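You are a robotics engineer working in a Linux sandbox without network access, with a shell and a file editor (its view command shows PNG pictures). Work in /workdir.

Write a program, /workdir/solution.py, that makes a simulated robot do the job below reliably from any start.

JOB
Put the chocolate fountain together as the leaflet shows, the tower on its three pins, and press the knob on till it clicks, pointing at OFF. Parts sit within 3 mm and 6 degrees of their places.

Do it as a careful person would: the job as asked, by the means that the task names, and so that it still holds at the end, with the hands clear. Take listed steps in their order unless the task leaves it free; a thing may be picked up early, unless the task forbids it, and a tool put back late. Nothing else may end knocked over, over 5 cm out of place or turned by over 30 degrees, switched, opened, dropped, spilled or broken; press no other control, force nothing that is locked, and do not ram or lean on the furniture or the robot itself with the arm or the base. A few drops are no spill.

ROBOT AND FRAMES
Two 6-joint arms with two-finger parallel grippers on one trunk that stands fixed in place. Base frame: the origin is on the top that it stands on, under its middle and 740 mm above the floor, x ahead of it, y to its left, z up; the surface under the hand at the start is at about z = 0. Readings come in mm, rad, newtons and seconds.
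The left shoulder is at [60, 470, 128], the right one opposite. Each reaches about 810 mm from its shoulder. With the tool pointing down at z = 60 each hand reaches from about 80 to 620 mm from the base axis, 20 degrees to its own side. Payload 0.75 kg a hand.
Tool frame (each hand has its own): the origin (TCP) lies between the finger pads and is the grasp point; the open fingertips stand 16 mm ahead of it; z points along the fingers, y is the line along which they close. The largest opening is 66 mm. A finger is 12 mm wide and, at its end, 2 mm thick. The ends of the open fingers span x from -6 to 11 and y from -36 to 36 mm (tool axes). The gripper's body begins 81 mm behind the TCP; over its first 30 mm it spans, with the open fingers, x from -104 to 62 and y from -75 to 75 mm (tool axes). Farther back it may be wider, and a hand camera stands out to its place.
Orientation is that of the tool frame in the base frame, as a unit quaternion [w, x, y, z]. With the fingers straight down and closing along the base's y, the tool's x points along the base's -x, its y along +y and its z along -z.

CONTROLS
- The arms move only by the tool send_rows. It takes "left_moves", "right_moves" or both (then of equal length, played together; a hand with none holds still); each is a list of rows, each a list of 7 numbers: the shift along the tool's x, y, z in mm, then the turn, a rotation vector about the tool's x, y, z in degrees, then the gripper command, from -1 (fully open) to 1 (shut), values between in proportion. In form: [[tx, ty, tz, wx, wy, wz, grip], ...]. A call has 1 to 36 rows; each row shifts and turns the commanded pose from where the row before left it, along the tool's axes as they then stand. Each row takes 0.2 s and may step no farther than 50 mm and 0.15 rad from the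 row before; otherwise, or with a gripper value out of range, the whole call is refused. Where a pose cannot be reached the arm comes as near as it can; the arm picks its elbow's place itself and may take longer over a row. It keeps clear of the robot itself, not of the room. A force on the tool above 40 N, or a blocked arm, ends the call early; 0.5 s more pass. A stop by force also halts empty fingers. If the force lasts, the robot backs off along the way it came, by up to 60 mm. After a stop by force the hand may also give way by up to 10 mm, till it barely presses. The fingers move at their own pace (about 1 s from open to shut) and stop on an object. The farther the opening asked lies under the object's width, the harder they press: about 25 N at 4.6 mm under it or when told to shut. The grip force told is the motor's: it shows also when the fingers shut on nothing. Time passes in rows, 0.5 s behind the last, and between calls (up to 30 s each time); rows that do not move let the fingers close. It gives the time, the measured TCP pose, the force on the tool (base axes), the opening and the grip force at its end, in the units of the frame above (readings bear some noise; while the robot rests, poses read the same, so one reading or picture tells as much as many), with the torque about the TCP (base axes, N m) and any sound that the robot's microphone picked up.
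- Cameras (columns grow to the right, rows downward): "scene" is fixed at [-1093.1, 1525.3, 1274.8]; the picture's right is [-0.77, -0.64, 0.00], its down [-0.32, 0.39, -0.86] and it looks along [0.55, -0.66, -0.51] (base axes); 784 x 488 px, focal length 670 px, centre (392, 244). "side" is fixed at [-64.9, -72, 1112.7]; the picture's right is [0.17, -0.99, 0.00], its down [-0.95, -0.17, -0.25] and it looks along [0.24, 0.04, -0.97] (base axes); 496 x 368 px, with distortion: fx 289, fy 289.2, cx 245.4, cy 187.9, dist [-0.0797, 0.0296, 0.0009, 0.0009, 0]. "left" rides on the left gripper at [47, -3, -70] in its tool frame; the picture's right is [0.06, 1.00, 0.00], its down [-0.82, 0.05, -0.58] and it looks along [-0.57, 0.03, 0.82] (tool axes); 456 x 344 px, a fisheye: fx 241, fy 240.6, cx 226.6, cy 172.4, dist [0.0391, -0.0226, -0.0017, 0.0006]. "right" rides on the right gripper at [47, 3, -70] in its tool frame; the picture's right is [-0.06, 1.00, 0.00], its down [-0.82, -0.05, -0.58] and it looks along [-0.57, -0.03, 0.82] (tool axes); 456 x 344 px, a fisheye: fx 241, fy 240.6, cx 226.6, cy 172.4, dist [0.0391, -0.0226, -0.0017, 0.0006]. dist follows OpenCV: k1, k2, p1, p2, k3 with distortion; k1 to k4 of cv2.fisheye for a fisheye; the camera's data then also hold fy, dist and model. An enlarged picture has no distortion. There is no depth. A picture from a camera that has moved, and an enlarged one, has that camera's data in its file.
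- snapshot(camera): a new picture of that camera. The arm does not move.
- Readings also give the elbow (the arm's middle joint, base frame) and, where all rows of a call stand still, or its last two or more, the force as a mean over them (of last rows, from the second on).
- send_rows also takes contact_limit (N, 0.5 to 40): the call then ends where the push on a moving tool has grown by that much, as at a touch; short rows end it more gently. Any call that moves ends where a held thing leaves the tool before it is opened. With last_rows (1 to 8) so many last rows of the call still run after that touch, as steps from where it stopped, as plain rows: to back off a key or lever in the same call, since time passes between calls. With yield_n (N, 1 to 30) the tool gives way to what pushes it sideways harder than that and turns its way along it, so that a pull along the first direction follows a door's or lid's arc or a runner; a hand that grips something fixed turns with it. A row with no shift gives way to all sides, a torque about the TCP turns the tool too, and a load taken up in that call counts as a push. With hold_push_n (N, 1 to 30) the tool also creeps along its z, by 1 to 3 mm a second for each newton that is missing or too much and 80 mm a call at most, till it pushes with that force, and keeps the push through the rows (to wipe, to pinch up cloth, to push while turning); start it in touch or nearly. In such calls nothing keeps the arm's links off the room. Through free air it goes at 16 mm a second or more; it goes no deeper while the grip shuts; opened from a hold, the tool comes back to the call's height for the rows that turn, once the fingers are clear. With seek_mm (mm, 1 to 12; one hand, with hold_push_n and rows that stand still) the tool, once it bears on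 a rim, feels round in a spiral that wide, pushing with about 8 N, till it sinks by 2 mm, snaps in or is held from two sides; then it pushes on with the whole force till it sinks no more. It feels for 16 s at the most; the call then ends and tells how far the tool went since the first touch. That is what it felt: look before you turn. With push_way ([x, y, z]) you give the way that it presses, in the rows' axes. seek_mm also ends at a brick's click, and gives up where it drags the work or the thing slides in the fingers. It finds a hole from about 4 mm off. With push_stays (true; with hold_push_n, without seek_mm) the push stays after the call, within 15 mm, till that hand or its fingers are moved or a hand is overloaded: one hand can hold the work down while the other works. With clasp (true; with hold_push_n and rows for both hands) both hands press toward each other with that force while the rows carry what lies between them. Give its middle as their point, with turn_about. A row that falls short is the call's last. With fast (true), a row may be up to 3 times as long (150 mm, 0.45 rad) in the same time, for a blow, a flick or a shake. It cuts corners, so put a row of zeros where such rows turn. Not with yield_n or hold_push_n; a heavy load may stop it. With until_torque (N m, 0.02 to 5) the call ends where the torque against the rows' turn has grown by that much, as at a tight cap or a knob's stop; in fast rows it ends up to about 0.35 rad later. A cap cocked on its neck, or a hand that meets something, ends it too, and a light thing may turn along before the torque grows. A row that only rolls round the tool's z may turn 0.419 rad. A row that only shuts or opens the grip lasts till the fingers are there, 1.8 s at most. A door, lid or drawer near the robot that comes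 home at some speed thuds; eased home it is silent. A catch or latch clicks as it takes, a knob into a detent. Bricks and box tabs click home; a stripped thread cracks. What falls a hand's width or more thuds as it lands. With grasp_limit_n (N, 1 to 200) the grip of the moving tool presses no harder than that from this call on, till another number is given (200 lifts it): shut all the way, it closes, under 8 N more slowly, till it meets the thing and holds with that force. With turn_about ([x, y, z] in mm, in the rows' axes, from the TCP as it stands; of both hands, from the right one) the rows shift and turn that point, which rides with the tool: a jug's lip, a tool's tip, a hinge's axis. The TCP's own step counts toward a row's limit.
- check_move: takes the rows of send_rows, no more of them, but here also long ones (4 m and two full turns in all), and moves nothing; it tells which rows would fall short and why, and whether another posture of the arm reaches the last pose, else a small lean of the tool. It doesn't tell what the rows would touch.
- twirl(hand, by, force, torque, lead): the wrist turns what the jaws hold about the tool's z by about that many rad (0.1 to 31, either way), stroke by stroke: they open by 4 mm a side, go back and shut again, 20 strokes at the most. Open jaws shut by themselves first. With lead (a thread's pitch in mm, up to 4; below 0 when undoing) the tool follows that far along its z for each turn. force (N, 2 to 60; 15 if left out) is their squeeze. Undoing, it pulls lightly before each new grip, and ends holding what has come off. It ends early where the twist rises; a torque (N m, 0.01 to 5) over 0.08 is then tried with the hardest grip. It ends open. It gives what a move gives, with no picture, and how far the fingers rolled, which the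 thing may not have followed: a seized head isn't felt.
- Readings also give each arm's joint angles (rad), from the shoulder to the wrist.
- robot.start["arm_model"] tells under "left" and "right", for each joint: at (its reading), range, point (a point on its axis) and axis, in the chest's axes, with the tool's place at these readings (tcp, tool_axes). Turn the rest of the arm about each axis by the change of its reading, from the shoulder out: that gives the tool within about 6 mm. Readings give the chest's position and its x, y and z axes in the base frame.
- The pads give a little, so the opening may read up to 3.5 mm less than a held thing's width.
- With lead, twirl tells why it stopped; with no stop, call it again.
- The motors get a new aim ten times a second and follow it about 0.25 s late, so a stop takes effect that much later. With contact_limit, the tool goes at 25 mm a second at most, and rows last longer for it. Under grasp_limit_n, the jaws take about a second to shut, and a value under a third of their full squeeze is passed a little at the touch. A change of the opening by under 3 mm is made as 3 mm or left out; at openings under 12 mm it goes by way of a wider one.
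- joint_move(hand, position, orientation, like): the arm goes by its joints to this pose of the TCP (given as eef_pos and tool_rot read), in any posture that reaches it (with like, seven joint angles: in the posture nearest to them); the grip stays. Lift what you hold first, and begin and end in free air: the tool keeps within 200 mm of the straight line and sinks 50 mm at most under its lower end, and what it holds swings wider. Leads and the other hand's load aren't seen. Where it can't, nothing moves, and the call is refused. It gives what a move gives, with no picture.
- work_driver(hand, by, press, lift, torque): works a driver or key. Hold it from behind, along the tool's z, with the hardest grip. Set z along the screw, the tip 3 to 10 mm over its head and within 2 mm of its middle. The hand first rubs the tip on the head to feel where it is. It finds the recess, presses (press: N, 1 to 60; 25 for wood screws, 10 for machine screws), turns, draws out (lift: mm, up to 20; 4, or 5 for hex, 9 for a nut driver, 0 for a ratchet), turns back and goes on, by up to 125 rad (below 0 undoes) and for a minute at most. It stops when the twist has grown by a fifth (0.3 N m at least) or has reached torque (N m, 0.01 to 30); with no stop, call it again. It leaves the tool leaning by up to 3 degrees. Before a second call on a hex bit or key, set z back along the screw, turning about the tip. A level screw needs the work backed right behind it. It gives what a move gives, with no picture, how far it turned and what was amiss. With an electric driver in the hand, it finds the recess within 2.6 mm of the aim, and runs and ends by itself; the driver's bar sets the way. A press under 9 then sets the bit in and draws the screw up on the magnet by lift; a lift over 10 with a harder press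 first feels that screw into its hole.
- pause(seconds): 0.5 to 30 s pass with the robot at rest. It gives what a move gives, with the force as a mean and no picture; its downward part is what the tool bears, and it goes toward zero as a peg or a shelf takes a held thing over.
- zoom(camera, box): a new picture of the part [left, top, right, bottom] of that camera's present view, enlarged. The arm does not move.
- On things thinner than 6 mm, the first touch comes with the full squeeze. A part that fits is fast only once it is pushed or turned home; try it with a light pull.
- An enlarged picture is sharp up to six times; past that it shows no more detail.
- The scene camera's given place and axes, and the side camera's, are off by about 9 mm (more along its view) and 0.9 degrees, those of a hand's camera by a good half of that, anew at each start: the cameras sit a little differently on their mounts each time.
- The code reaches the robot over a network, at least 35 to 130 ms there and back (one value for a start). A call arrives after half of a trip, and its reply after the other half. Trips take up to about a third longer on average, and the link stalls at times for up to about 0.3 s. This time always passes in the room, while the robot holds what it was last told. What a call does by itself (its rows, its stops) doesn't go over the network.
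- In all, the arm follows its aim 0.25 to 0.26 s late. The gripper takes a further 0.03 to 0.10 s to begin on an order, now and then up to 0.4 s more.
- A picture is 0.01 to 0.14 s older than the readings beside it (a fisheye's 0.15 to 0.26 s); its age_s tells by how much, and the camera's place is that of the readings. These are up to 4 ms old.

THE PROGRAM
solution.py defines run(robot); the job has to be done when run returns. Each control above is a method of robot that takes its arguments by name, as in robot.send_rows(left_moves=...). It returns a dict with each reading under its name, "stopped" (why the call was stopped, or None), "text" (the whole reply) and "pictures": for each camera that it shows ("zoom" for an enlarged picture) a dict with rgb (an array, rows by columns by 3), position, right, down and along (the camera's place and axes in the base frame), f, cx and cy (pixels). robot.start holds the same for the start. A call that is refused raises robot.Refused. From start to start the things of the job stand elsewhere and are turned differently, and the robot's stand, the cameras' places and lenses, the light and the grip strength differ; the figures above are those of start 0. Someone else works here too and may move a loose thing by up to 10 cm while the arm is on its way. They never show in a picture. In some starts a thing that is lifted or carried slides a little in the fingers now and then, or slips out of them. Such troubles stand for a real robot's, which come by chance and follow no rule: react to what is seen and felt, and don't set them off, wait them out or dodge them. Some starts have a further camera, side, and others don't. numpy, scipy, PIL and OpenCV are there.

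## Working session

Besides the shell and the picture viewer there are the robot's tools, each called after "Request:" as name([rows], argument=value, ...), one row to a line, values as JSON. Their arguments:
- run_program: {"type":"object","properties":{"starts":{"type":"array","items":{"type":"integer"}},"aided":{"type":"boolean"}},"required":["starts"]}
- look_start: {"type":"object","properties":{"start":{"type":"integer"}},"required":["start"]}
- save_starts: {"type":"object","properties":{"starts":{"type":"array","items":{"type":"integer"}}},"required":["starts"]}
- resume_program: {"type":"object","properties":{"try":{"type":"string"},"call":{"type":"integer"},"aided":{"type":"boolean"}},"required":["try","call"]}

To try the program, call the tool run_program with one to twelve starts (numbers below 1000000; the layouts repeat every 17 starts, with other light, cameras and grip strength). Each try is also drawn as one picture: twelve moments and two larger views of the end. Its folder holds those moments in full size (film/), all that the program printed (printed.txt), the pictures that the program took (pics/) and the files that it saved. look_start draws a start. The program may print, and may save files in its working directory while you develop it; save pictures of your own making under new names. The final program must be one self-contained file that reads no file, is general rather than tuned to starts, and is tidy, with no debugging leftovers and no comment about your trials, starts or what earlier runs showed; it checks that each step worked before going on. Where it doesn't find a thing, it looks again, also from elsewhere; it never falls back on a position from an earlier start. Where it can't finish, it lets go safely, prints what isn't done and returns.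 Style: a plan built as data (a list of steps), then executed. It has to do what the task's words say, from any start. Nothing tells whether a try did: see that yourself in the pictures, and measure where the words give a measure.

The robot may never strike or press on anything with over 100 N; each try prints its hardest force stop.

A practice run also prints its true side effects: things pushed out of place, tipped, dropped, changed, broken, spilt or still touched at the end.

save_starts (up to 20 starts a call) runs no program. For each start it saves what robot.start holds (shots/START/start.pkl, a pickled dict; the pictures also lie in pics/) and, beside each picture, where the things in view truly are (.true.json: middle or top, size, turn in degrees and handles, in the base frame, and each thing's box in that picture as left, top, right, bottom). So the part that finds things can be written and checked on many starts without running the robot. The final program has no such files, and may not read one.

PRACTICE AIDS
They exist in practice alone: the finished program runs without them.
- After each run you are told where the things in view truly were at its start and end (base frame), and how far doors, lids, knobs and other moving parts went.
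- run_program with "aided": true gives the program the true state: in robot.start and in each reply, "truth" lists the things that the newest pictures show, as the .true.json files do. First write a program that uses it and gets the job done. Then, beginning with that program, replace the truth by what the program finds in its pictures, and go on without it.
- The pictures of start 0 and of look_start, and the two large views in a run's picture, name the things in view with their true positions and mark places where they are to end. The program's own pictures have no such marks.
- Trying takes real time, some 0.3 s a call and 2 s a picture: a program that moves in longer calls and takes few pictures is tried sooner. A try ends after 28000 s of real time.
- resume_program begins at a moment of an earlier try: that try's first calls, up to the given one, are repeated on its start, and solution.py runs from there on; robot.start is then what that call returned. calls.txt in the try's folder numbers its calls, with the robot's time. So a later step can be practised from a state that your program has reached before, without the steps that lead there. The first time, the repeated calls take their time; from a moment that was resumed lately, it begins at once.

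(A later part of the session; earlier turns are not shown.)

```bash
cd /workdir; cat src/n_worker.py
```

```text
# ----------------------------------------------------------------------------------------------
# Doing the job
# ----------------------------------------------------------------------------------------------

SURVEY = {"right": [(260, -90), (400, -130), (260, -320), (100, -200)], "left": [(380, 150), (480, 330), (280, 420), (150, 220)]}
FAR_PLACES = {"right": [(520, -250), (400, -500), (100, -520), (-50, -200)], "left": [(600, 200), (600, 520), (350, 620), (20, 200)]}
SURVEY_ORDER = [["base"], ["basin", "tower"], ["large tier", "middle tier", "small tier", "crown", "knob", "auger"], ["leaflet"]]
VIEWS = {"auger": ((55, 45, 65), (240, 280)), "tower": ((35, 45, 25), (260, 300)), "base": ((35, 45, 25), (300, 340)),
         "flat": ((25, 35, 15, 45), (230, 270)), "seated": ((60, 50, 70, 40), (240, 280, 330, 390)),
         "table": ((20, 10, 30, 40, 50), (430, 380, 480))}     # slants in degrees, and distances
IN_HAND = spread_of([0.8, 0.8, 0.8], [1.0, 1.0, 1.5])
LET_GO = spread_of(1.5, [1.5, 1.5, 4])
SEATED = spread_of([0.7, 0.7, 0.3], [0.4, 0.4, 60])
ROUNDS = 8


class Worker:
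    def __init__(self, robot):
        self.robot, self.world = robot, World()
        self.arms = Arms(robot, self.world)
        self.eyes = Eyes(robot, self.world, self.arms)
        self.unsure = {"base", *FOLD}       # the parts that need a close look before they are used
        self.grasp = None                   # that of the hand which is at a part or holds it
        self.tries_with_grasp = 0

    # Going and looking

    def room(self, side, **options):
        return Room(self.world, side, self.arms.gap(side), **options)

    def go(self, side, joints, pace=35):
        self.arms.regain_aim(side)
        if np.abs(joints - self.world.joints[side]).max() > 0.03:
            self.arms.swing(side, self.room(side).route(joints), pace)

    def free_hands(self, point):
        """The empty hands, the nearer to a point first."""
        free = [side for side in SIDES if side not in (self.world.parent.get(name) for name in HOLDS)]
        return sorted(free, key=lambda side: norm(self.world.pose(side + " shoulder")[:2, 3] - point[:2]))

    def look_down(self, side, point):
        """A picture of the table around a point, in a list that is empty if there is no place to take it from."""
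        self.go(OTHER[side], HOME if self.world.surveyed else self.world.joints[OTHER[side]])
        for joints in islice(self.room(side).viewpoints(np.array([*point[:2], 0.0]), *VIEWS["table"], 260), 1):
            self.go(side, joints)
            return [self.eyes.shoot(side)]
        return []

    def survey(self):
        shots = []
        for side in SIDES:
            self.arms.regain_aim(side)
        for side, points in SURVEY.items():
            own = [shot for point in points for shot in self.look_down(side, point)]
            self.eyes.find_fingers(self.eyes.shoot(side))
            self.go(side, HOME)
            shots += own
        missing = [name for names in SURVEY_ORDER for name in set(names) - set(self.eyes.spot(shots, names))]
        log("missing", missing)
        for name in missing:
            self.search(name, [])
        self.world.surveyed = True

    def examine(self, name):
        """Takes close looks at a part where it is thought to be; tells whether it is there."""
        middle, radius = bounds(name)
        target = apply(self.world.pose(name), middle)
        kind = "seated" if self.world.parent[name] else name if name in VIEWS else "flat"
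        bearing, looks = None, 0
        for side in self.free_hands(target) * 2:
            view = next(self.room(side, other_postures=[HOME]).viewpoints(target, *VIEWS[kind], radius + 25, bearing), None)
            if view is not None and looks < 2:
                self.go(OTHER[side], HOME)
                self.go(side, view)
                bearing, looks = heading(target - self.world.pose(side + " camera")[:3, 3]), looks + 1
                if self.eyes.recognise(name, side):
                    self.unsure.discard(name)
                    return True
        return False

    def search(self, name, first_places):
        """Looks all over the table for a part."""
        places = [(side, place) for place in first_places for side in self.free_hands(place)]
        places += [(side, point) for side in self.free_hands(UP) for point in SURVEY[side] + FAR_PLACES[side]]
        for side, point in places:
            if self.eyes.spot(self.look_down(side, point), [name]) and (name == "leaflet" or self.examine(name)):
                return
        raise Trouble(f"the {name} is not to be found")

    def find(self, name):
        if name in self.unsure and not self.examine(name):
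            self.search(name, [self.world.pose(name)[:3, 3]])

    def off_seat(self, step):
        """A part's shift (mm), lean and turn (degrees) from the nearest of its seats."""
        pose = inv(frame(step.seat)) @ self.world.pose(step.part, step.onto)
        turn = 0 if step.turns == ANY else abs(wrap(yaw_of(pose), 2 * np.pi / step.turns))
        return pose[:3, 3], np.degrees(lean_of(pose)), np.degrees(turn)

    def seated(self, step):
        shift, lean, turn = self.off_seat(step)
        if step.clicks:
            return self.arms.clicked and self.world.parent[step.part] == step.onto and turn < 3.8
        return self.world.parent[step.part] == step.onto and norm(shift) < 2.8 and lean < 4 and turn < 5.5

    # Taking a part

    def sight(self, name, side):
        if not self.eyes.measure(name, side, [self.eyes.portrait(side, name)]):
            self.unsure.add(name)
            raise Trouble(f"the {name} is not where it was")

    def grip(self, name, grasp):
        side = grasp.side

        def tool():
            return self.world.pose(name) @ grasp.pose

        away = behind if self.world.parent[name] else hover
        self.go(OTHER[side], HOME)
        self.go(side, self.world.joints_for(side, away(tool())))
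        self.arms.open_to(side, grasp.opening)
        self.sight(name, side)
        self.grasp, self.tries_with_grasp = grasp, 0
        self.arms.glide(side, tool() + 0.35 * (away(tool()) - tool()))
        self.sight(name, side)
        self.arms.glide(side, tool(), 4)
        self.arms.trim(side, tool(), PAD, 0.7, 3)
        self.sight(name, side)
        self.arms.trim(side, tool(), PAD, 1.2, 2)
        self.arms.set_grip(side, SHUT)
        log("gap", name, self.arms.gap(side), grasp.width)
        if not self.gripping():
            raise Trouble(f"the fingers missed the {name}")
        self.world.hang(name, side)
        self.world.loosen(name, IN_HAND)

    def lift(self, step):
        """Raises the held part till it is free of the fountain or well over the table."""
        side, shift = self.grasp.side, self.off_seat(step)[0]
        if not self.fast(step):
            rise = step.height - shift[2] if norm(shift[:2]) < 30 else min(LIFT, LIFT + 15 - self.world.pose(step.part)[2, 3])
            self.arms.glide(side, shifted(self.world.pose(side), max(rise, 0) * UP), 5)
        self.eyes.track(step.part, side, self.eyes.portrait(side, step.part))

    def gripping(self):
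        return -4.5 < self.arms.gap(self.grasp.side) - self.grasp.width < 2

    def fast(self, step):
        """Whether the part has clicked home; from then on it can only be turned."""
        return step.clicks and self.arms.clicked

    # Setting it down

    def set_down(self, step, move):
        name, side, other = step.part, move.grasp.side, OTHER[move.grasp.side]
        height, gates = (step.height, step.gates) if move.onto else (LIFT, ())
        marks = [move.onto] + [each.part for each in PLAN[:PLAN.index(step)] if each.onto == move.onto == "tower"][-1:]
        sides = [side]

        def tool_at(height):
            return self.world.pose(move.onto) @ shifted(move.seat, height * UP) @ inv(self.world.local[name])

        def over_seat():
            return (inv(move.seat) @ self.world.pose(name, move.onto))[2, 3]

        def look():
            seen = self.eyes.watch(name, marks if move.onto else [], sides)
            log("look", seen, six_of(inv(move.seat) @ self.world.pose(name, move.onto)) * ROW_UNITS, self.arms.gap(side))
            return seen

        def pass_gate(gate):
            if not 0 < over_seat() - gate < 15:
                self.arms.glide(side, tool_at(gate + 5))
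                look()
            self.arms.trim(side, tool_at(gate + 3), self.world.local[name][:3, 3], 0.5, 5)
            log("at gate", six_of(inv(move.seat) @ self.world.pose(name, move.onto)) * ROW_UNITS)
            for depth in (4, 7):
                if over_seat() > gate - 3:
                    self.arms.glide(side, tool_at(gate - depth), 2, 0)
            look()
            if over_seat() > gate - 2.5:
                self.arms.seek(side, 6, 3)
                look()
                self.arms.regain_aim(side)
            return over_seat() < gate - 2.5

        self.tries_with_grasp += 1
        first = behind(tool_at(0)) if step.clicks and move.onto else tool_at(height)
        if norm(self.arms.miss(side, first, PAD)) > 20:
            self.go(other, HOME)
            self.go(side, self.world.joints_for(side, first), 25)
        if move.onto and self.post_watcher(other, step, [self.world.joints_for(side, tool) for tool in (first, tool_at(0))]):
            sides.append(other)
        if not look() and move.onto:
            self.unsure.add(move.onto)
            raise Trouble(f"the {name} and the {move.onto} are not seen together")
        for gate in gates:
            if over_seat() > gate - 2.5 and not any(pass_gate(gate) for _ in range(2)):
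                raise Trouble(f"the {name} does not go down")
        for depth in (0.5, 3):
            if over_seat() > 1:
                self.arms.glide(side, tool_at(-depth), 4, 0)
        look()
        if step.clicks and move.onto:
            self.press(side)
        elif over_seat() > 2:
            self.arms.push(side, 5)
            look()
            if over_seat() > 2.5:
                raise Trouble(f"the {name} does not go home")
        self.let_go(name, move.onto)
        if not look():
            self.unsure.add(name)

    def post_watcher(self, side, step, working_postures):
        """Brings the free hand's camera to where it sees the seat from the side."""
        target = apply(self.world.pose(step.onto), np.add(step.seat, (step.gates[-1] + 10) * UP))
        bearing = heading(links(working_postures[-1])[2][:3, 2])
        view = next(self.room(side, other_postures=working_postures).viewpoints(target, *VIEWS["seated"], 100, bearing), None)
        if view is not None:
            self.go(side, view)
        return view is not None

    def press(self, side):
        for force in (17, 21, 25, 29):
            if not self.arms.clicked:
                self.arms.push(side, force)
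        if not self.arms.clicked:
            raise Trouble("the knob does not click")

    def turn_home(self, step):
        """Turns the gripped knob about its shaft till it points at OFF."""
        name, side = step.part, self.grasp.side
        for _ in range(3):
            self.eyes.watch(name, [step.onto], [side])
            pose, error = self.world.pose(name), yaw_of(self.world.pose(name, step.onto))
            log("turning", np.degrees(error))
            if abs(error) > rad(1):
                self.arms.glide(side, pose @ upright(0 * UP, -error) @ inv(self.world.local[name]), 4, 0)
        self.let_go(name, step.onto)
        self.unsure.add(name)

    def let_go(self, name, onto):
        side = self.grasp.side
        self.arms.regain_aim(side)
        self.world.hang(name, onto)
        self.world.loosen(name, LET_GO)
        self.leave(behind if onto else hover)

    def leave(self, away):
        side = self.grasp.side
        self.arms.open_to(side, self.grasp.opening)
        self.grasp = None
        self.arms.glide(side, away(self.world.pose(side)))

    # Steps, and trouble on the way

    def back_off(self, step):
        """Brings the working hand clear after trouble. A part that it still holds stays in it."""
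        if self.grasp is None:
            return
        name, side = step.part, self.grasp.side
        self.arms.take(self.robot.pause(seconds=1))
        self.arms.regain_aim(side)
        if self.world.parent[name] != side:
            self.unsure.add(name)
            self.leave(hover)
        elif self.gripping():
            self.lift(step)
        else:
            log("LOST", name, self.world.pose(name)[:3, 3], self.arms.gap(side))
            shift = self.off_seat(step)[0]
            onto, place = (step.onto, step.seat) if norm(shift[:2]) < 15 else (None, self.world.pose(name)[:3, 3] * [1, 1, 0])
            self.world.put(name, onto, upright(place), spread_of([8, 8, 4], [4, 4, 0.1]))
            self.eyes.keyed.discard(name)
            self.unsure.add(name)
            self.leave(hover)

    def advance(self, step):
        """One move of a part toward its seat; tells whether it was there already."""
        name = step.part
        self.find(step.onto)
        self.find(name)
        if self.seated(step):
            self.world.learn(name, step.onto, upright(step.seat, yaw_of(self.world.local[name])), inv(SEATED))
            return True
        move = Chooser(self.world, step, self.grasp).choose(by_table=bool(self.grasp) and self.tries_with_grasp > 1)
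        log("move", name, move.grasp.side, move.cost, move.onto, move.seat[:3, 3], (self.world.pose(name) @ move.grasp.pose)[:3, 2])
        if self.grasp is None:
            self.grip(name, move.grasp)
            self.lift(step)
        if self.fast(step):
            self.turn_home(step)
        else:
            self.set_down(step, move)
        return False

    def carry_out(self, step):
        for _ in range(ROUNDS):
            try:
                if self.advance(step):
                    return
            except Trouble as trouble:
                print(f"{step.part}: {trouble}")
                log("TROUBLE", trouble)
                self.back_off(step)
        raise Trouble(f"the {step.part} does not come to its place")

    def inspect(self):
        """A last look at the whole fountain; tells the steps that have come undone."""
        for step in PLAN:
            self.world.loosen(step.part, spread_of(1, 1))
        target = apply(self.world.pose("base"), (-30, 0, 130))
        for side in self.free_hands(target):
            view = next(self.room(side).viewpoints(target, (60, 50, 70, 40), (330, 380, 430), 170, 0.0), None)
            if view is not None:
                self.go(side, view)
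                picture = self.eyes.close_up(side, target, 150)
                for name in ("base", *(step.part for step in PLAN)):
                    self.eyes.measure(name, side, [picture])
                break
        log("inspect", [np.hstack(self.off_seat(step)).round(1).tolist() for step in PLAN])
        return [step for step in PLAN if not self.seated(step)]

    def retire(self, to_do):
        """Sets down what is still held and brings both hands clear."""
        for step in to_do[:1] * 2:
            with suppress(Trouble, self.robot.Refused):
                self.back_off(step)
                if self.grasp:
                    self.set_down(step, Chooser(self.world, step, self.grasp).set_aside())
        for side in SIDES * 2:
            with suppress(Trouble, self.robot.Refused):
                self.go(side, HOME)
```

```bash
cd /workdir; cat src/i_spotting.py src/j_eyes.py
```

```text
# ----------------------------------------------------------------------------------------------
# Spotting things on the table by their colours and silhouettes
# ----------------------------------------------------------------------------------------------

COLOUR_OF = {"base": "red", "basin": "pale", "auger": "pale", "tower": "brown", "large tier": "pale",
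             "middle tier": "pale", "small tier": "pale", "crown": "brown", "knob": "pale"}

Find = namedtuple("Find", "score name pose")


def colour_masks(rgb):
    """Colours are judged against the table's wood, which takes out the light and the camera's cast."""
    logs = np.log(cv2.GaussianBlur(rgb.astype(np.float32), (0, 0), 1.0) + 8)
    red, yellow, light = logs[..., 0] - logs[..., 1], logs[..., 1] - logs[..., 2], logs[..., 0]
    woody = (red > 0.12) & (red < 0.6) & (yellow > 0.4) & (light > 4)
    wood = [np.median(a[woody]) for a in (red, yellow, light)] if woody.sum() > 500 else [0.33, 0.7, 5.0]
    red, yellow, light = red / wood[0], yellow / wood[1], light - wood[2]
    masks = {"pale": (yellow < 0.45) & (red < 0.62) & (light > -0.9),
             "red": (red > 2.6) & (light > -0.55),
             "brown": (red > 0.9) & (light < -0.55) & (yellow < 0.95 * red)}
    masks["wood"] = (yellow > 0.5) & (light > -1.1) & ~masks["red"] & ~masks["brown"]
    return masks


def grown(mask, pixels):
    return cv2.dilate(mask.astype(np.uint8), cv2.getStructuringElement(cv2.MORPH_ELLIPSE, (2 * pixels + 1,) * 2)) > 0


def silhouette(picture, blocks, pose):
    """The pixels that some blocks cover, and how many they would cover in an endless picture."""
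    mask, area = np.zeros(picture.rgb.shape[:2], np.uint8), 0.0
    for block in blocks:
        corners = apply(pose, block.corners)
        if (corners[:, 2] > 1).any():
            halfway = (corners[:, None] + corners[None, ::max(1, len(corners) // 8)]).reshape(-1, 3) / 2
            hull = cv2.convexHull(picture.project(np.vstack([corners, halfway])).clip(-3000, 3000).round().astype(np.int32))
            cv2.fillConvexPoly(mask, hull, 1)
            area = max(area, cv2.contourArea(hull))
    return mask > 0, max(area, mask.sum(), 1)


def blobs(mask):
    """The larger patches of a mask, each filled out to its convex hull."""
    mask = cv2.morphologyEx(mask.astype(np.uint8), cv2.MORPH_OPEN, np.ones((2, 2), np.uint8))
    mask = cv2.morphologyEx(mask, cv2.MORPH_CLOSE, np.ones((4, 4), np.uint8))
    for contour in cv2.findContours(mask, cv2.RETR_EXTERNAL, cv2.CHAIN_APPROX_SIMPLE)[0]:
        hull = cv2.convexHull(contour)
        if cv2.contourArea(hull) > 50:
            yield cv2.fillConvexPoly(np.zeros_like(mask), hull, 1) > 0


def on_level(picture, camera, mask, height):
    """Where the ray through a mask's middle comes down to a height."""
    moments = cv2.moments(mask.astype(np.uint8))
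    ray = camera[:3, :3] @ picture.rays([moments["m10"] / moments["m00"], moments["m01"] / moments["m00"]])[0]
    return camera[:3, 3] + ray * (height - camera[2, 3]) / min(ray[2], -0.05)


def cover(picture, camera, clear, blob, name, yaw):
    """Stands a part on the table so that it covers a blob; tells how well it does, and its pose."""
    foot = STAND_HEIGHT if name == "auger" else 0.0
    height = foot + BULKS[name][-1].middle[2]
    aim = on_level(picture, camera, blob, height)
    pose = upright([*aim[:2], foot], yaw)
    for _ in range(3):
        mask, area = silhouette(picture, BULKS[name], inv(camera) @ pose)
        mask &= clear
        if not 0.4 < mask.sum() / blob.sum() < 2.5:
            return 0.0, pose, mask
        pose = shifted(pose, aim - on_level(picture, camera, mask, height))
    return (mask & blob).sum() / (mask | blob).sum() * min(1, mask.sum() / area / 0.8), pose, mask


def spot_parts(picture, camera, clear, names):
    """All that a picture shows of the named parts standing on the table, by silhouette and then by edges."""
    masks = colour_masks(picture.rgb)
    for colour in {COLOUR_OF[name] for name in names}:
        for blob in blobs(masks[colour] & clear):
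            rim = grown(blob, 8) & ~grown(blob, 3) & clear
            if (blob & clear).sum() < 30 or not rim.any() or masks["wood"][rim].mean() < 0.4:
                continue
            for name in (name for name in names if COLOUR_OF[name] == colour):
                overlap, pose, mask = max((cover(picture, camera, clear, blob & clear, name, yaw)
                                           for yaw in around(12 if name == "base" else 1)), key=lambda option: option[0])
                if overlap > 0.5:
                    shape = SHAPES[name] if name == "base" else SHAPES[name][:1]
                    fit = fit_shape([picture], shape, inv(camera) @ pose, spread_of([6, 6, 3], [2, 2, 10]), tries=2)
                    yield Find(overlap * np.sqrt(fit.match), name, shifted(pose, (camera @ fit.pose - pose)[:3, 3] * [1, 1, 0]))


def footprint(name):
    return norm(BULKS[name][0].corners[:, :2], axis=1).max()


def best_finds(finds, taken):
    """One pose for each part: those that most pictures agree on come first, and none where another stands."""
    def agreeing(find):
        return [each for each in finds if each.name == find.name and norm((each.pose - find.pose)[:2, 3]) < 30]

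    def support(find):
        return sum(each.score - 0.4 for each in agreeing(find))

    finds, chosen = [find for find in finds if find.score > 0.45], {}
    for find in sorted(finds, key=lambda find: -support(find) * find.score):
        apart = all(norm((find.pose - pose)[:2, 3]) > 0.85 * (footprint(find.name) + footprint(other))
                    for other, pose in {**taken, **chosen}.items())
        if find.name not in chosen and support(find) > 0.15 and apart:
            chosen[find.name] = frame(np.median([each.pose[:3, 3] for each in agreeing(find)], axis=0), find.pose[:3, :3])
    return chosen


MAP_CELL = 6.0
MAP = np.mgrid[-100:900:MAP_CELL, -800:800:MAP_CELL].transpose(1, 2, 0)


def table_map(picture, camera, clear):
    """Seen from above, which cells of the table a picture shows as wood, and which as pale."""
    points = apply(inv(camera), np.pad(MAP.reshape(-1, 2), ((0, 0), (0, 1))))
    pixels = picture.project(points).astype(np.float32).reshape(MAP.shape)
    masks = colour_masks(picture.rgb)
    return [cv2.remap((masks[colour] & clear).astype(np.float32), pixels, None, cv2.INTER_NEAREST) for colour in ("wood", "pale")]


def spot_leaflet(maps):
    """The leaflet's foot: a pale strip of its width where no picture shows wood, with wood before and beside it."""
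    wood, pale = np.max(maps, axis=0)
    bare = wood - pale * (1 - wood)
    half = BOARD[:, 1].max()
    offsets = np.mgrid[-45:46, -45:46].transpose(1, 2, 0) * MAP_CELL
    options = []
    for yaw in rad(np.arange(-45, 46, 3)):
        x, y = (offsets @ rot_z(yaw)[:2, :2]).transpose(2, 0, 1)
        strip, within, beside = (x > 0) & (x < 40), np.abs(y) < half, (np.abs(y) > half) & (np.abs(y) < half + 30)
        zones = [(-1, strip & within), (1, (x < 0) & (x > -30) & within), (0.5, strip & beside),
                 (-0.5, strip & within & (np.abs(y) > half - 30))]
        score = cv2.filter2D(bare, -1, sum(weight * zone / zone.sum() for weight, zone in zones).astype(np.float32)) / 3
        cell = np.unravel_index(score.argmax(), score.shape)
        options.append(Find(score[cell], "leaflet", upright([*MAP[cell], 0], yaw)))
    return max(options, key=lambda find: find.score)
# ----------------------------------------------------------------------------------------------
# Looking: every fit of a known thing improves the knowledge of the thing and of the arm
# ----------------------------------------------------------------------------------------------

ON_TABLE = spread_of([15, 15, 0.3], [0.2, 0.2, 6])
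ROUND_ON_TABLE = spread_of([10, 10, 0.3], [0.2, 0.2, 0.1])
SLACK = spread_of(0.5, 0.3)
SLIDE = spread_of([3, 0.3, 3], [1.5, 6, 1.5])     # in the tool's axes
GOOD_MATCH = 0.5

FOLD = {"basin": 3, "tower": 3, "auger": 1, "knob": 1}     # the parts that are not round, and their symmetry

Shot = namedtuple("Shot", "side joints picture")


def bounds(name):
    """A ball around a thing, in its own frame."""
    corners = np.vstack([block.corners for block in BULKS[name]])
    middle = (corners.min(0) + corners.max(0)) / 2
    return middle, norm(corners - middle, axis=1).max()


class Eyes:
    def __init__(self, robot, world, arms):
        self.robot, self.world, self.arms = robot, world, arms
        self.lens = {side: Picture(robot.start["pictures"][side]) for side in SIDES}
        self.keyed = {"base", "leaflet"}    # the things whose turn about their axis is known

    def things(self):
        return [name for name in SHAPES if name in self.world.slot]

    def shape(self, name):
        return SHAPES[name] + RIDGES.get(name, []) if name in self.keyed else SHAPES[name][:1]

    def shoot(self, side):
        return Shot(side, dict(self.world.joints), Picture(self.robot.snapshot(camera=side)["pictures"][side]))

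    def close_up(self, side, point, radius):
        """A picture of a ball in the base frame, enlarged where that shows more."""
        lens, seen = self.lens[side], apply(self.world.pose(None, side + " camera"), point)
        half = max(38, max(radius, 40) * lens.f[0] / norm(seen))
        if half > 125:
            return self.shoot(side).picture
        u, v = np.clip(lens.project(seen)[0], half, lens.size - half)
        reply = self.robot.zoom(camera=side, box=[round(a) for a in (u - half, v - half, u + half, v + half)])
        return Picture(reply["pictures"]["zoom"])

    def portrait(self, side, name, margin=8):
        middle, radius = bounds(name)
        return self.close_up(side, apply(self.world.pose(name), middle), radius + margin)

    def recall(self, joints):
        for side in SIDES:
            self.world.move_arm(side, joints[side])

    def screens(self, side, name):
        """The shapes that may hide a thing from a camera, with their poses."""
        camera = side + " camera"
        middle, radius = bounds(name)
        target = apply(self.world.pose(name, camera), middle)
        screens = [(finger_shape(self.arms.gap(each)) + (HAND_SHAPE if each != side else []), self.world.pose(each, camera))
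                   for each in SIDES]
        for other in self.things():
            pose, (middle, reach) = self.world.pose(other, camera), bounds(other)
            centre = apply(pose, middle)
            nearest = target * np.clip(centre @ target / (target @ target), 0, 1)
            if other != name and norm(centre - nearest) < radius + reach:
                screens.append((SHAPES[other], pose))
        return screens

    def fit(self, name, side, pictures):
        camera = side + " camera"
        return fit_shape(pictures, self.shape(name), self.world.pose(name, camera),
                         2 * self.world.doubt(name, camera) + SLACK, self.screens(side, name))

    def measure(self, name, side, pictures):
        """Fits a thing near where it is thought to be, and learns from that if the fit is good."""
        fit = self.fit(name, side, pictures)
        good = fit.match > GOOD_MATCH - 0.08 * (name in RIDGES) and fit.count >= 20 and fit.surprise() < 25
        log("measure", name, side, good, round(fit.match, 2), fit.count, round(fit.surprise(), 1), six_of(inv(fit.guess) @ fit.pose) * ROW_UNITS, fit=fit)
        if good:
            self.world.learn(name, side + " camera", fit.pose, fit.information, fit.pull)
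        return good

    def track(self, name, side, picture):
        """Measures a held part, which may have slid or swung between the pads."""
        self.world.loosen(name, spread_of(0.2, 0.3))
        calm, spread = self.fit(name, side, [picture]), self.world.spread.copy()
        to_part = adjoint(inv(self.world.local[name]) @ frame(TIP))
        self.world.loosen(name, to_part @ SLIDE @ to_part.T)
        slid = self.fit(name, side, [picture])
        log("SLID" if slid.match >= calm.match + 0.04 or calm.surprise() >= 6 else ". calm", name, calm.match, slid.match, calm.surprise(), six_of(inv(slid.guess) @ slid.pose) * ROW_UNITS)
        if slid.match < calm.match + 0.04 and calm.surprise() < 6:
            self.world.spread = spread
        return self.measure(name, side, [picture])

    def watch(self, name, marks, sides):
        """Looks at a part and at some marks near it, first with the working hand; tells whether it and a mark were seen."""
        seen = set()
        middle, radius = bounds(name)
        for side in sides:
            own = side == sides[0]
            picture = self.close_up(side, apply(self.world.pose(name), middle / 2), radius + (30 if own else 15))
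            for each in (name, *marks) if own else (*marks, name):
                if self.track(each, side, picture) if self.world.parent[each] == side else self.measure(each, side, [picture]):
                    seen.add(each)
        return name in seen and (len(seen) > 1 or not marks)

    def recognise(self, name, side):
        """Measures a part in a close picture, with its turn if it is not round."""
        pictures = [self.portrait(side, name, 15)]
        if name not in FOLD or name in self.keyed:
            return self.measure(name, side, pictures)
        return (name == "auger" or self.measure(name, side, pictures)) and self.find_turn(name, side, pictures)

    def find_turn(self, name, side, pictures):
        """Finds how a part is turned about its axis by its pins, holes, blade or pointer."""
        camera = side + " camera"
        pose, doubt = self.world.pose(name, camera), 2 * self.world.doubt(name, camera) + SLACK
        doubt[5], doubt[:, 5], doubt[5, 5] = 0, 0, rad(6) ** 2
        screens = self.screens(side, name) + [(SHAPES[name][:1], pose)]
        marks, fits = SHAPES[name][1:] + [STAND] * (name == "auger"), []
        for yaw in np.arange(0, 2 * np.pi / FOLD[name], rad(15 if name == "auger" else 10)):
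            turn = adjoint(upright(0 * UP, -yaw))
            fits.append(fit_shape(pictures, marks, pose @ upright(0 * UP, yaw), turn @ doubt @ turn.T, screens, 2))
        best = max(fits, key=lambda fit: fit.match * min(1, fit.count / 12) - 0.003 * fit.surprise())
        log("turn", name, np.array([fit.match for fit in fits]), best.count, fit=best)
        if best.match < GOOD_MATCH:
            return False
        self.world.turn(name, yaw_of(inv(pose) @ best.pose))
        self.world.loosen(name, spread_of(0, [0, 0, 3]))
        self.world.learn(name, camera, best.pose, best.information, best.pull)
        self.keyed.add(name)
        return self.measure(name, side, pictures)

    def find_fingers(self, shot):
        """Learns how the camera sits on its hand from the open fingers in its picture."""
        camera = shot.side + " camera"
        guess, spread = self.world.pose(shot.side, camera), spread_of([4.5, 4.5, 2], 0.3)
        fit = max((fit_shape([shot.picture], finger_shape(self.arms.gap(shot.side)), guess @ nudge([0, 0, depth, 0, 0, 0]), spread)
                   for depth in range(-9, 10, 3)), key=lambda fit: fit.match)
        log("fingers", shot.side, round(fit.match, 2), six_of(inv(guess) @ fit.pose) * ROW_UNITS)
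        if fit.match > GOOD_MATCH:
            self.world.learn(shot.side, camera, fit.pose, fit.information / 4, fit.pull / 4)

    def clear_part(self, shot, without):
        """The pixels of a picture that neither the robot nor a known thing covers."""
        camera, picture = shot.side + " camera", shot.picture
        covers = [(finger_shape(self.arms.gap(shot.side)), self.world.pose(shot.side, camera))]
        covers += [([block], self.world.pose(None, camera) @ pose) for pose, block in ROBOT_BULKS[:1]]
        covers += [(BULKS[name], self.world.pose(name, camera)) for name in self.things() if name not in without]
        covered = np.any([silhouette(picture, blocks, pose)[0] for blocks, pose in covers], axis=0)
        pixels = np.indices(covered.shape)[::-1].reshape(2, -1).T
        return ~grown(covered, 4) & picture.holds(pixels, 0).reshape(covered.shape)

    def in_each(self, shots):
        """Goes through earlier pictures with the arms as they were then."""
        now = dict(self.world.joints)
        for shot in shots:
            self.recall(shot.joints)
            yield shot
        self.recall(now)

    def spot(self, shots, names):
        """Finds things anywhere on the table in some pictures; tells which ones."""
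        if names == ["leaflet"] and shots:
            find = spot_leaflet([table_map(shot.picture, self.world.pose(shot.side + " camera"), self.clear_part(shot, names))
                                 for shot in self.in_each(shots)])
            log("leaflet", find.score)
            found = {"leaflet": find.pose} if find.score > 0.5 else {}
        else:
            finds = [find for shot in self.in_each(shots)
                     for find in spot_parts(shot.picture, self.world.pose(shot.side + " camera"), self.clear_part(shot, names), names)]
            found = best_finds(finds, {name: self.world.pose(name) for name in self.things()
                                       if name not in (*names, "leaflet") and self.world.parent[name] not in SIDES})
        for name, pose in found.items():
            self.world.put(name, None, pose, ON_TABLE if name == "base" else ROUND_ON_TABLE)
            self.keyed -= {name} - {"base", "leaflet"}
            if name == "auger":
                self.world.put("stand", None, shifted(pose, -STAND_HEIGHT * UP), ROUND_ON_TABLE)
        nearest_first = sorted(shots, key=lambda shot: min([self.slant(shot, name) for name in found], default=0))
        for shot in self.in_each(nearest_first):
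            for name in found.keys() - {"leaflet", "auger"}:    # print and blade would mislead the fit
                self.measure(name, shot.side, [shot.picture])
        return list(found)

    def slant(self, shot, name):
        tool = self.world.local[shot.side + " shoulder"] @ links(shot.joints[shot.side])[2]
        return norm(self.world.pose(name)[:2, 3] - tool[:2, 3])
```

```bash
cd /workdir; cat dev/s.sh dev/l.sh dev/run.py; ls runs/029_start309 runs/029_start309/pics | head -80; cat src/z_run.py; cat dev/t14.py; cat dev/common2.py
```

```text
#!/bin/bash
# summary of notable log lines: dev/s.sh RUN
for d in /workdir/runs/$1*; do echo "== $(basename $d)"; grep -E "TROUBLE|LOST|look False|REPLY|Error|missing \[.+\]|turning|RESULT ${R:-knob}${X:+|$X}" $d/log.txt | sed -e 's/; the commanded pose is now the measured one//' -e 's/REPLY send_rows//' -e "s/'stopped': 'stopped in row//" -e "s/the [a-z]* tool went since the first touch/went/" -e 's/it sank and bears again, or is held from two sides/sank/' | cut -c1-${W:-130}; done
#!/bin/bash
# short log: dev/l.sh RUN [from-pattern]
sed -n "/${2:-STATE}/,\$p" /workdir/runs/$1*/log.txt | grep -v '^[0-9]* \. ' | cut -c1-${W:-150}
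import pickle,time,base64,traceback,os
np.set_printoptions(precision=2,suppress=True,linewidth=200)
class Counting:
    def __init__(s,robot,n=0): s.robot,s.n,s.start,s.Refused,s.t=robot,n,robot.start,robot.Refused,0
    def __getattr__(s,k):
        def f(**a):
            r=getattr(s.robot,k)(**a); s.n+=1; s.t=r.get('time_s',s.t)
            extra={x:y for x,y in r.items() if not x.startswith(("left_","right_","chest")) and "allow a turn" not in x and x not in('text','pictures','time_s','stops so far') and not x.startswith('stopped in') and y}
            tr=extra.pop('truth',None)
            if extra: log('REPLY',k,extra)
            if tr and DEV.get('part'):
                for t in (tr['things'] if isinstance(tr,dict) else tr):
                    if DEV['part'].split()[0] in t['name'] and 'stand' not in t['name']: log('TRUE',t['name'],t['centre'],t['yaw'])
            if k in('send_rows','joint_move') and DEV.get('trace'): log('POSE',k,r[DEV['trace']+'_eef_pos'],round(np.degrees(heading(read_pose(r,DEV['trace'])[:3,1])),1),r[DEV['trace']+'_ft_force'],r[DEV['trace']+'_finger_gap'])
            return r
        return f
DEV=dict(robot=None,k=0)
def keep(name,x):
    with open(name,'ab') as f: pickle.dump(x,f)
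def log(*a,fit=None,data=None):
    if data is not None: return keep('moves.pkl',dict(data,n=DEV['robot'].n))
    line=' '.join(f'{x:.2f}' if isinstance(x,(float,np.floating)) else str(x) for x in a)
    if fit is not None and DEV.get('draw',True) and DEV.get('surveyed'):
        DEV['k']+=1; pic=fit.pictures[0]; im=pic.rgb.copy()
        for pose,col in ((fit.guess,(0,120,255)),(fit.pose,(0,255,0))):
            o=Outline(pic,fit.shape,pose,fit.others,6)
            for u,v in o.pixels(pose): cv2.circle(im,(int(round(u*8)),int(round(v*8))),4,col,-1,cv2.LINE_AA,3)
        cv2.putText(im,f"{DEV['k']} {a[1]} {fit.match:.2f}",(3,14),0,0.45,(0,255,255),1,cv2.LINE_AA)
        key=lambda sh: next((n for n in SHAPES if SHAPES[n][0] is sh[0]),None) or (2*(sh[0].corners[:,1].min()+0.2),len(sh))
        keep('fits.pkl',dict(k=DEV['k'],name=a[1],kind=a[0],side=a[2] if a[0]=='measure' else None,jpg=cv2.imencode('.jpg',pic.rgb,[cv2.IMWRITE_JPEG_QUALITY,97])[1],f=pic.f,centre=pic.centre,bend=pic.bend,pose=fit.pose,guess=fit.guess,prior=fit.prior,match=fit.match,others=[(key(sh),P) for sh,P in fit.others]))
        os.makedirs('fits',exist_ok=True); cv2.imwrite(f"fits/{DEV['k']:03d}.jpg",im[:,:,::-1]); line+=f" #{DEV['k']}"
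    if a[0]=='measure' and a[3] and a[6]<12: line='. '+line
    with open('log.txt','a') as f: f.write(f"{DEV['robot'].n} {line}\n")
def dump(w,k):
    a=dict(w.arms.__dict__); [a.pop(x) for x in('robot','world')]; a['reply']={x:y for x,y in a['reply'].items() if x!='pictures'}
    e={x:y for x,y in w.eyes.__dict__.items() if x not in('robot','world','arms','lens')}
    lens={s:{x:y for x,y in p.__dict__.items() if x not in('rgb','levels')} for s,p in w.eyes.lens.items()}
    o={x:y for x,y in w.__dict__.items() if x not in('robot','world','arms','eyes')}; o['grasp']=None
    pickle.dump(dict(n=w.robot.n,k=k,world=w.world.__dict__,arms=a,eyes=e,lens=lens,own=o),open(f'state{k}.pkl','wb'))
    log('STATE',k,'t',w.robot.t,'cpu',time.process_time())
def restore(robot,st):
    def new(c,d): o=c.__new__(c); o.__dict__.update(d); return o
    W=new(World,st['world']); A=new(Arms,dict(st['arms'],robot=robot,world=W))
    E=new(Eyes,dict(st['eyes'],robot=robot,world=W,arms=A,lens={s:new(Picture,d) for s,d in st['lens'].items()}))
    return new(Worker,dict(st['own'],robot=robot,world=W,arms=A,eyes=E))
def scene(w,point,half):
    if 'scene' not in DEV: DEV['scene']=w.robot.snapshot(camera='scene')['pictures']['scene']
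    p=DEV['scene']; d=point-p['position']; u=p['cx']+p['f']*(d@p['right'])/(d@p['along']); v=p['cy']+p['f']*(d@p['down'])/(d@p['along'])
    return w.robot.zoom(camera='scene',box=[int(u-half),int(v-half),int(u+half),int(v+half)])['pictures']['zoom']['rgb']
def run(robot):
    st=pickle.load(open(RESUME,'rb')) if RESUME else None
    R=DEV['robot']=Counting(robot,st['n'] if st else 0)
    w=None; todo=PLAN
    try:
        if st: w=restore(R,st)
        else: w=Worker(R); w.survey()
        DEV['surveyed']=True
        for k in range(min(st['k'],7) if st else 0,LAST):
            todo=PLAN[k:]; DEV['part']=PLAN[k].part; dump(w,k); w.carry_out(PLAN[k]); log('RESULT',PLAN[k].part,*w.off_seat(PLAN[k]))
        dump(w,LAST)
        todo=w.inspect() if LAST==8 else []
    except Exception:
        log(traceback.format_exc()); print(traceback.format_exc().splitlines()[-1][:200])
    if w: w.retire(todo)
    if todo: print('NOT DONE',[s.part for s in todo])
runs/029_start309:
calls.txt
film
film.png
log.txt
moves.pkl
pics
printed.txt
solution.py

runs/029_start309/pics:
000_left.json
000_left.png
000_right.json
000_right.png
000_scene.json
000_scene.png
000_side.json
000_side.png
005_right.json
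005_right.png
007_right.json
007_right.png
010_right.json
010_right.png
012_right.json
012_right.png
013_right.json
013_right.png
017_left.json
017_left.png
020_left.json
020_left.png
023_left.json
023_left.png
026_left.json
026_left.png
027_left.json
027_left.png
032_right.json
032_right.png
034_right.json
034_right.png
037_right.json
037_right.png
040_right.json
040_right.png
043_right.json
043_right.png
046_right.json
046_right.png
049_right.json
049_right.png
053_right.json
053_right.png
056_left.json
056_left.png
058_left.json
058_left.png
061_left.json
061_left.png
063_left.json
063_left.png
066_left.json
066_left.png
068_left.json
068_left.png
071_left.json
071_left.png
073_left.json
073_left.png
def run(robot):
    worker = Worker(robot)
    to_do = list(PLAN)
    try:
        worker.survey()
        while to_do:
            worker.carry_out(to_do[0])
            to_do.pop(0)
        to_do = worker.inspect()
    except Exception as error:
        print(f"Giving up: {error}")
    worker.retire(to_do)
    print("Not in place: " + ", ".join(step.part for step in to_do) if to_do else "The fountain is put together.")
from common import *
from mock import Mock
G=load('a_geometry','b_shapes','c_parts','d_pictures','e_arm','f_world','g_motion','h_planning','i_spotting','j_eyes'); globals().update(G)
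NM={'large tier':'large','middle tier':'middle','small tier':'small'}
LOG=[]
G['log']=lambda *a,**k: LOG.append(a)
ims=[]
for s in map(int,sys.argv[1:]):
    D=pickle.load(open(f'/workdir/runs/013_start{s}/data.pkl','rb')); T=truth(s); t=time.time(); LOG.clear()
    T['leaflet']=T['leaflet']@frame((-96.5,0,0))
    R=Mock(0); R.start=D['start']; W=World(); A=Arms(R,W); E=Eyes(R,W,A)
    shots=[Shot(p['side'],p['joints'],Picture(p)) for p in D['pics']]
    for sh in E.in_each([shots[0],shots[5]]): E.find_fingers(sh)
    for names in (['base'],['basin','tower'],['large tier','middle tier','small tier','crown','knob','auger'],['leaflet']): E.spot(shots,names)
    print(s,round(time.time()-t,1),' '.join(f"{n[:4]}:{norm((W.pose(n)-T[NM.get(n,n)])[:2,3]):.1f}({sum(l[3] for l in LOG if l[0]=='measure' and l[1]==n)})" if n in W.slot else n+':MISSING' for n in [*COLOUR_OF,'leaflet']),[l[1:] for l in LOG if l[0] in('leaflet',)], 'mount',six_of(inv(inv(read_pose(R.start,'left'))@campose(R.start['pictures']['left']))@W.local['left camera'])*ROW_UNITS)
    for sh in E.in_each([shots[0],shots[6]]):
        c=sh.side+' camera'; ims.append(draw(G,sh.picture,[(E.shape(n),W.pose(n,c)) for n in E.things()]+[(finger_shape(65.9),W.pose(sh.side,c))]))
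sheet(ims,'a',4)
from common import *
from mock import Mock
G=load(*[f.split('/')[-1][:-3] for f in sorted(glob.glob('/workdir/src/[a-y]_*.py'))]); G['log']=lambda *a,**k:None; globals().update(G)
NM={'large tier':'large','middle tier':'middle','small tier':'small'}
def layout(s):
    T=truth(s); T['leaflet']=T['leaflet']@frame((-96.5,0,0))
    R=Mock(s%17); W=World(); A=Arms(R,W); W.surveyed=True
    for n in BULKS: W.put(n,None,T[NM.get(n,n)],ON_TABLE)
    return W
```

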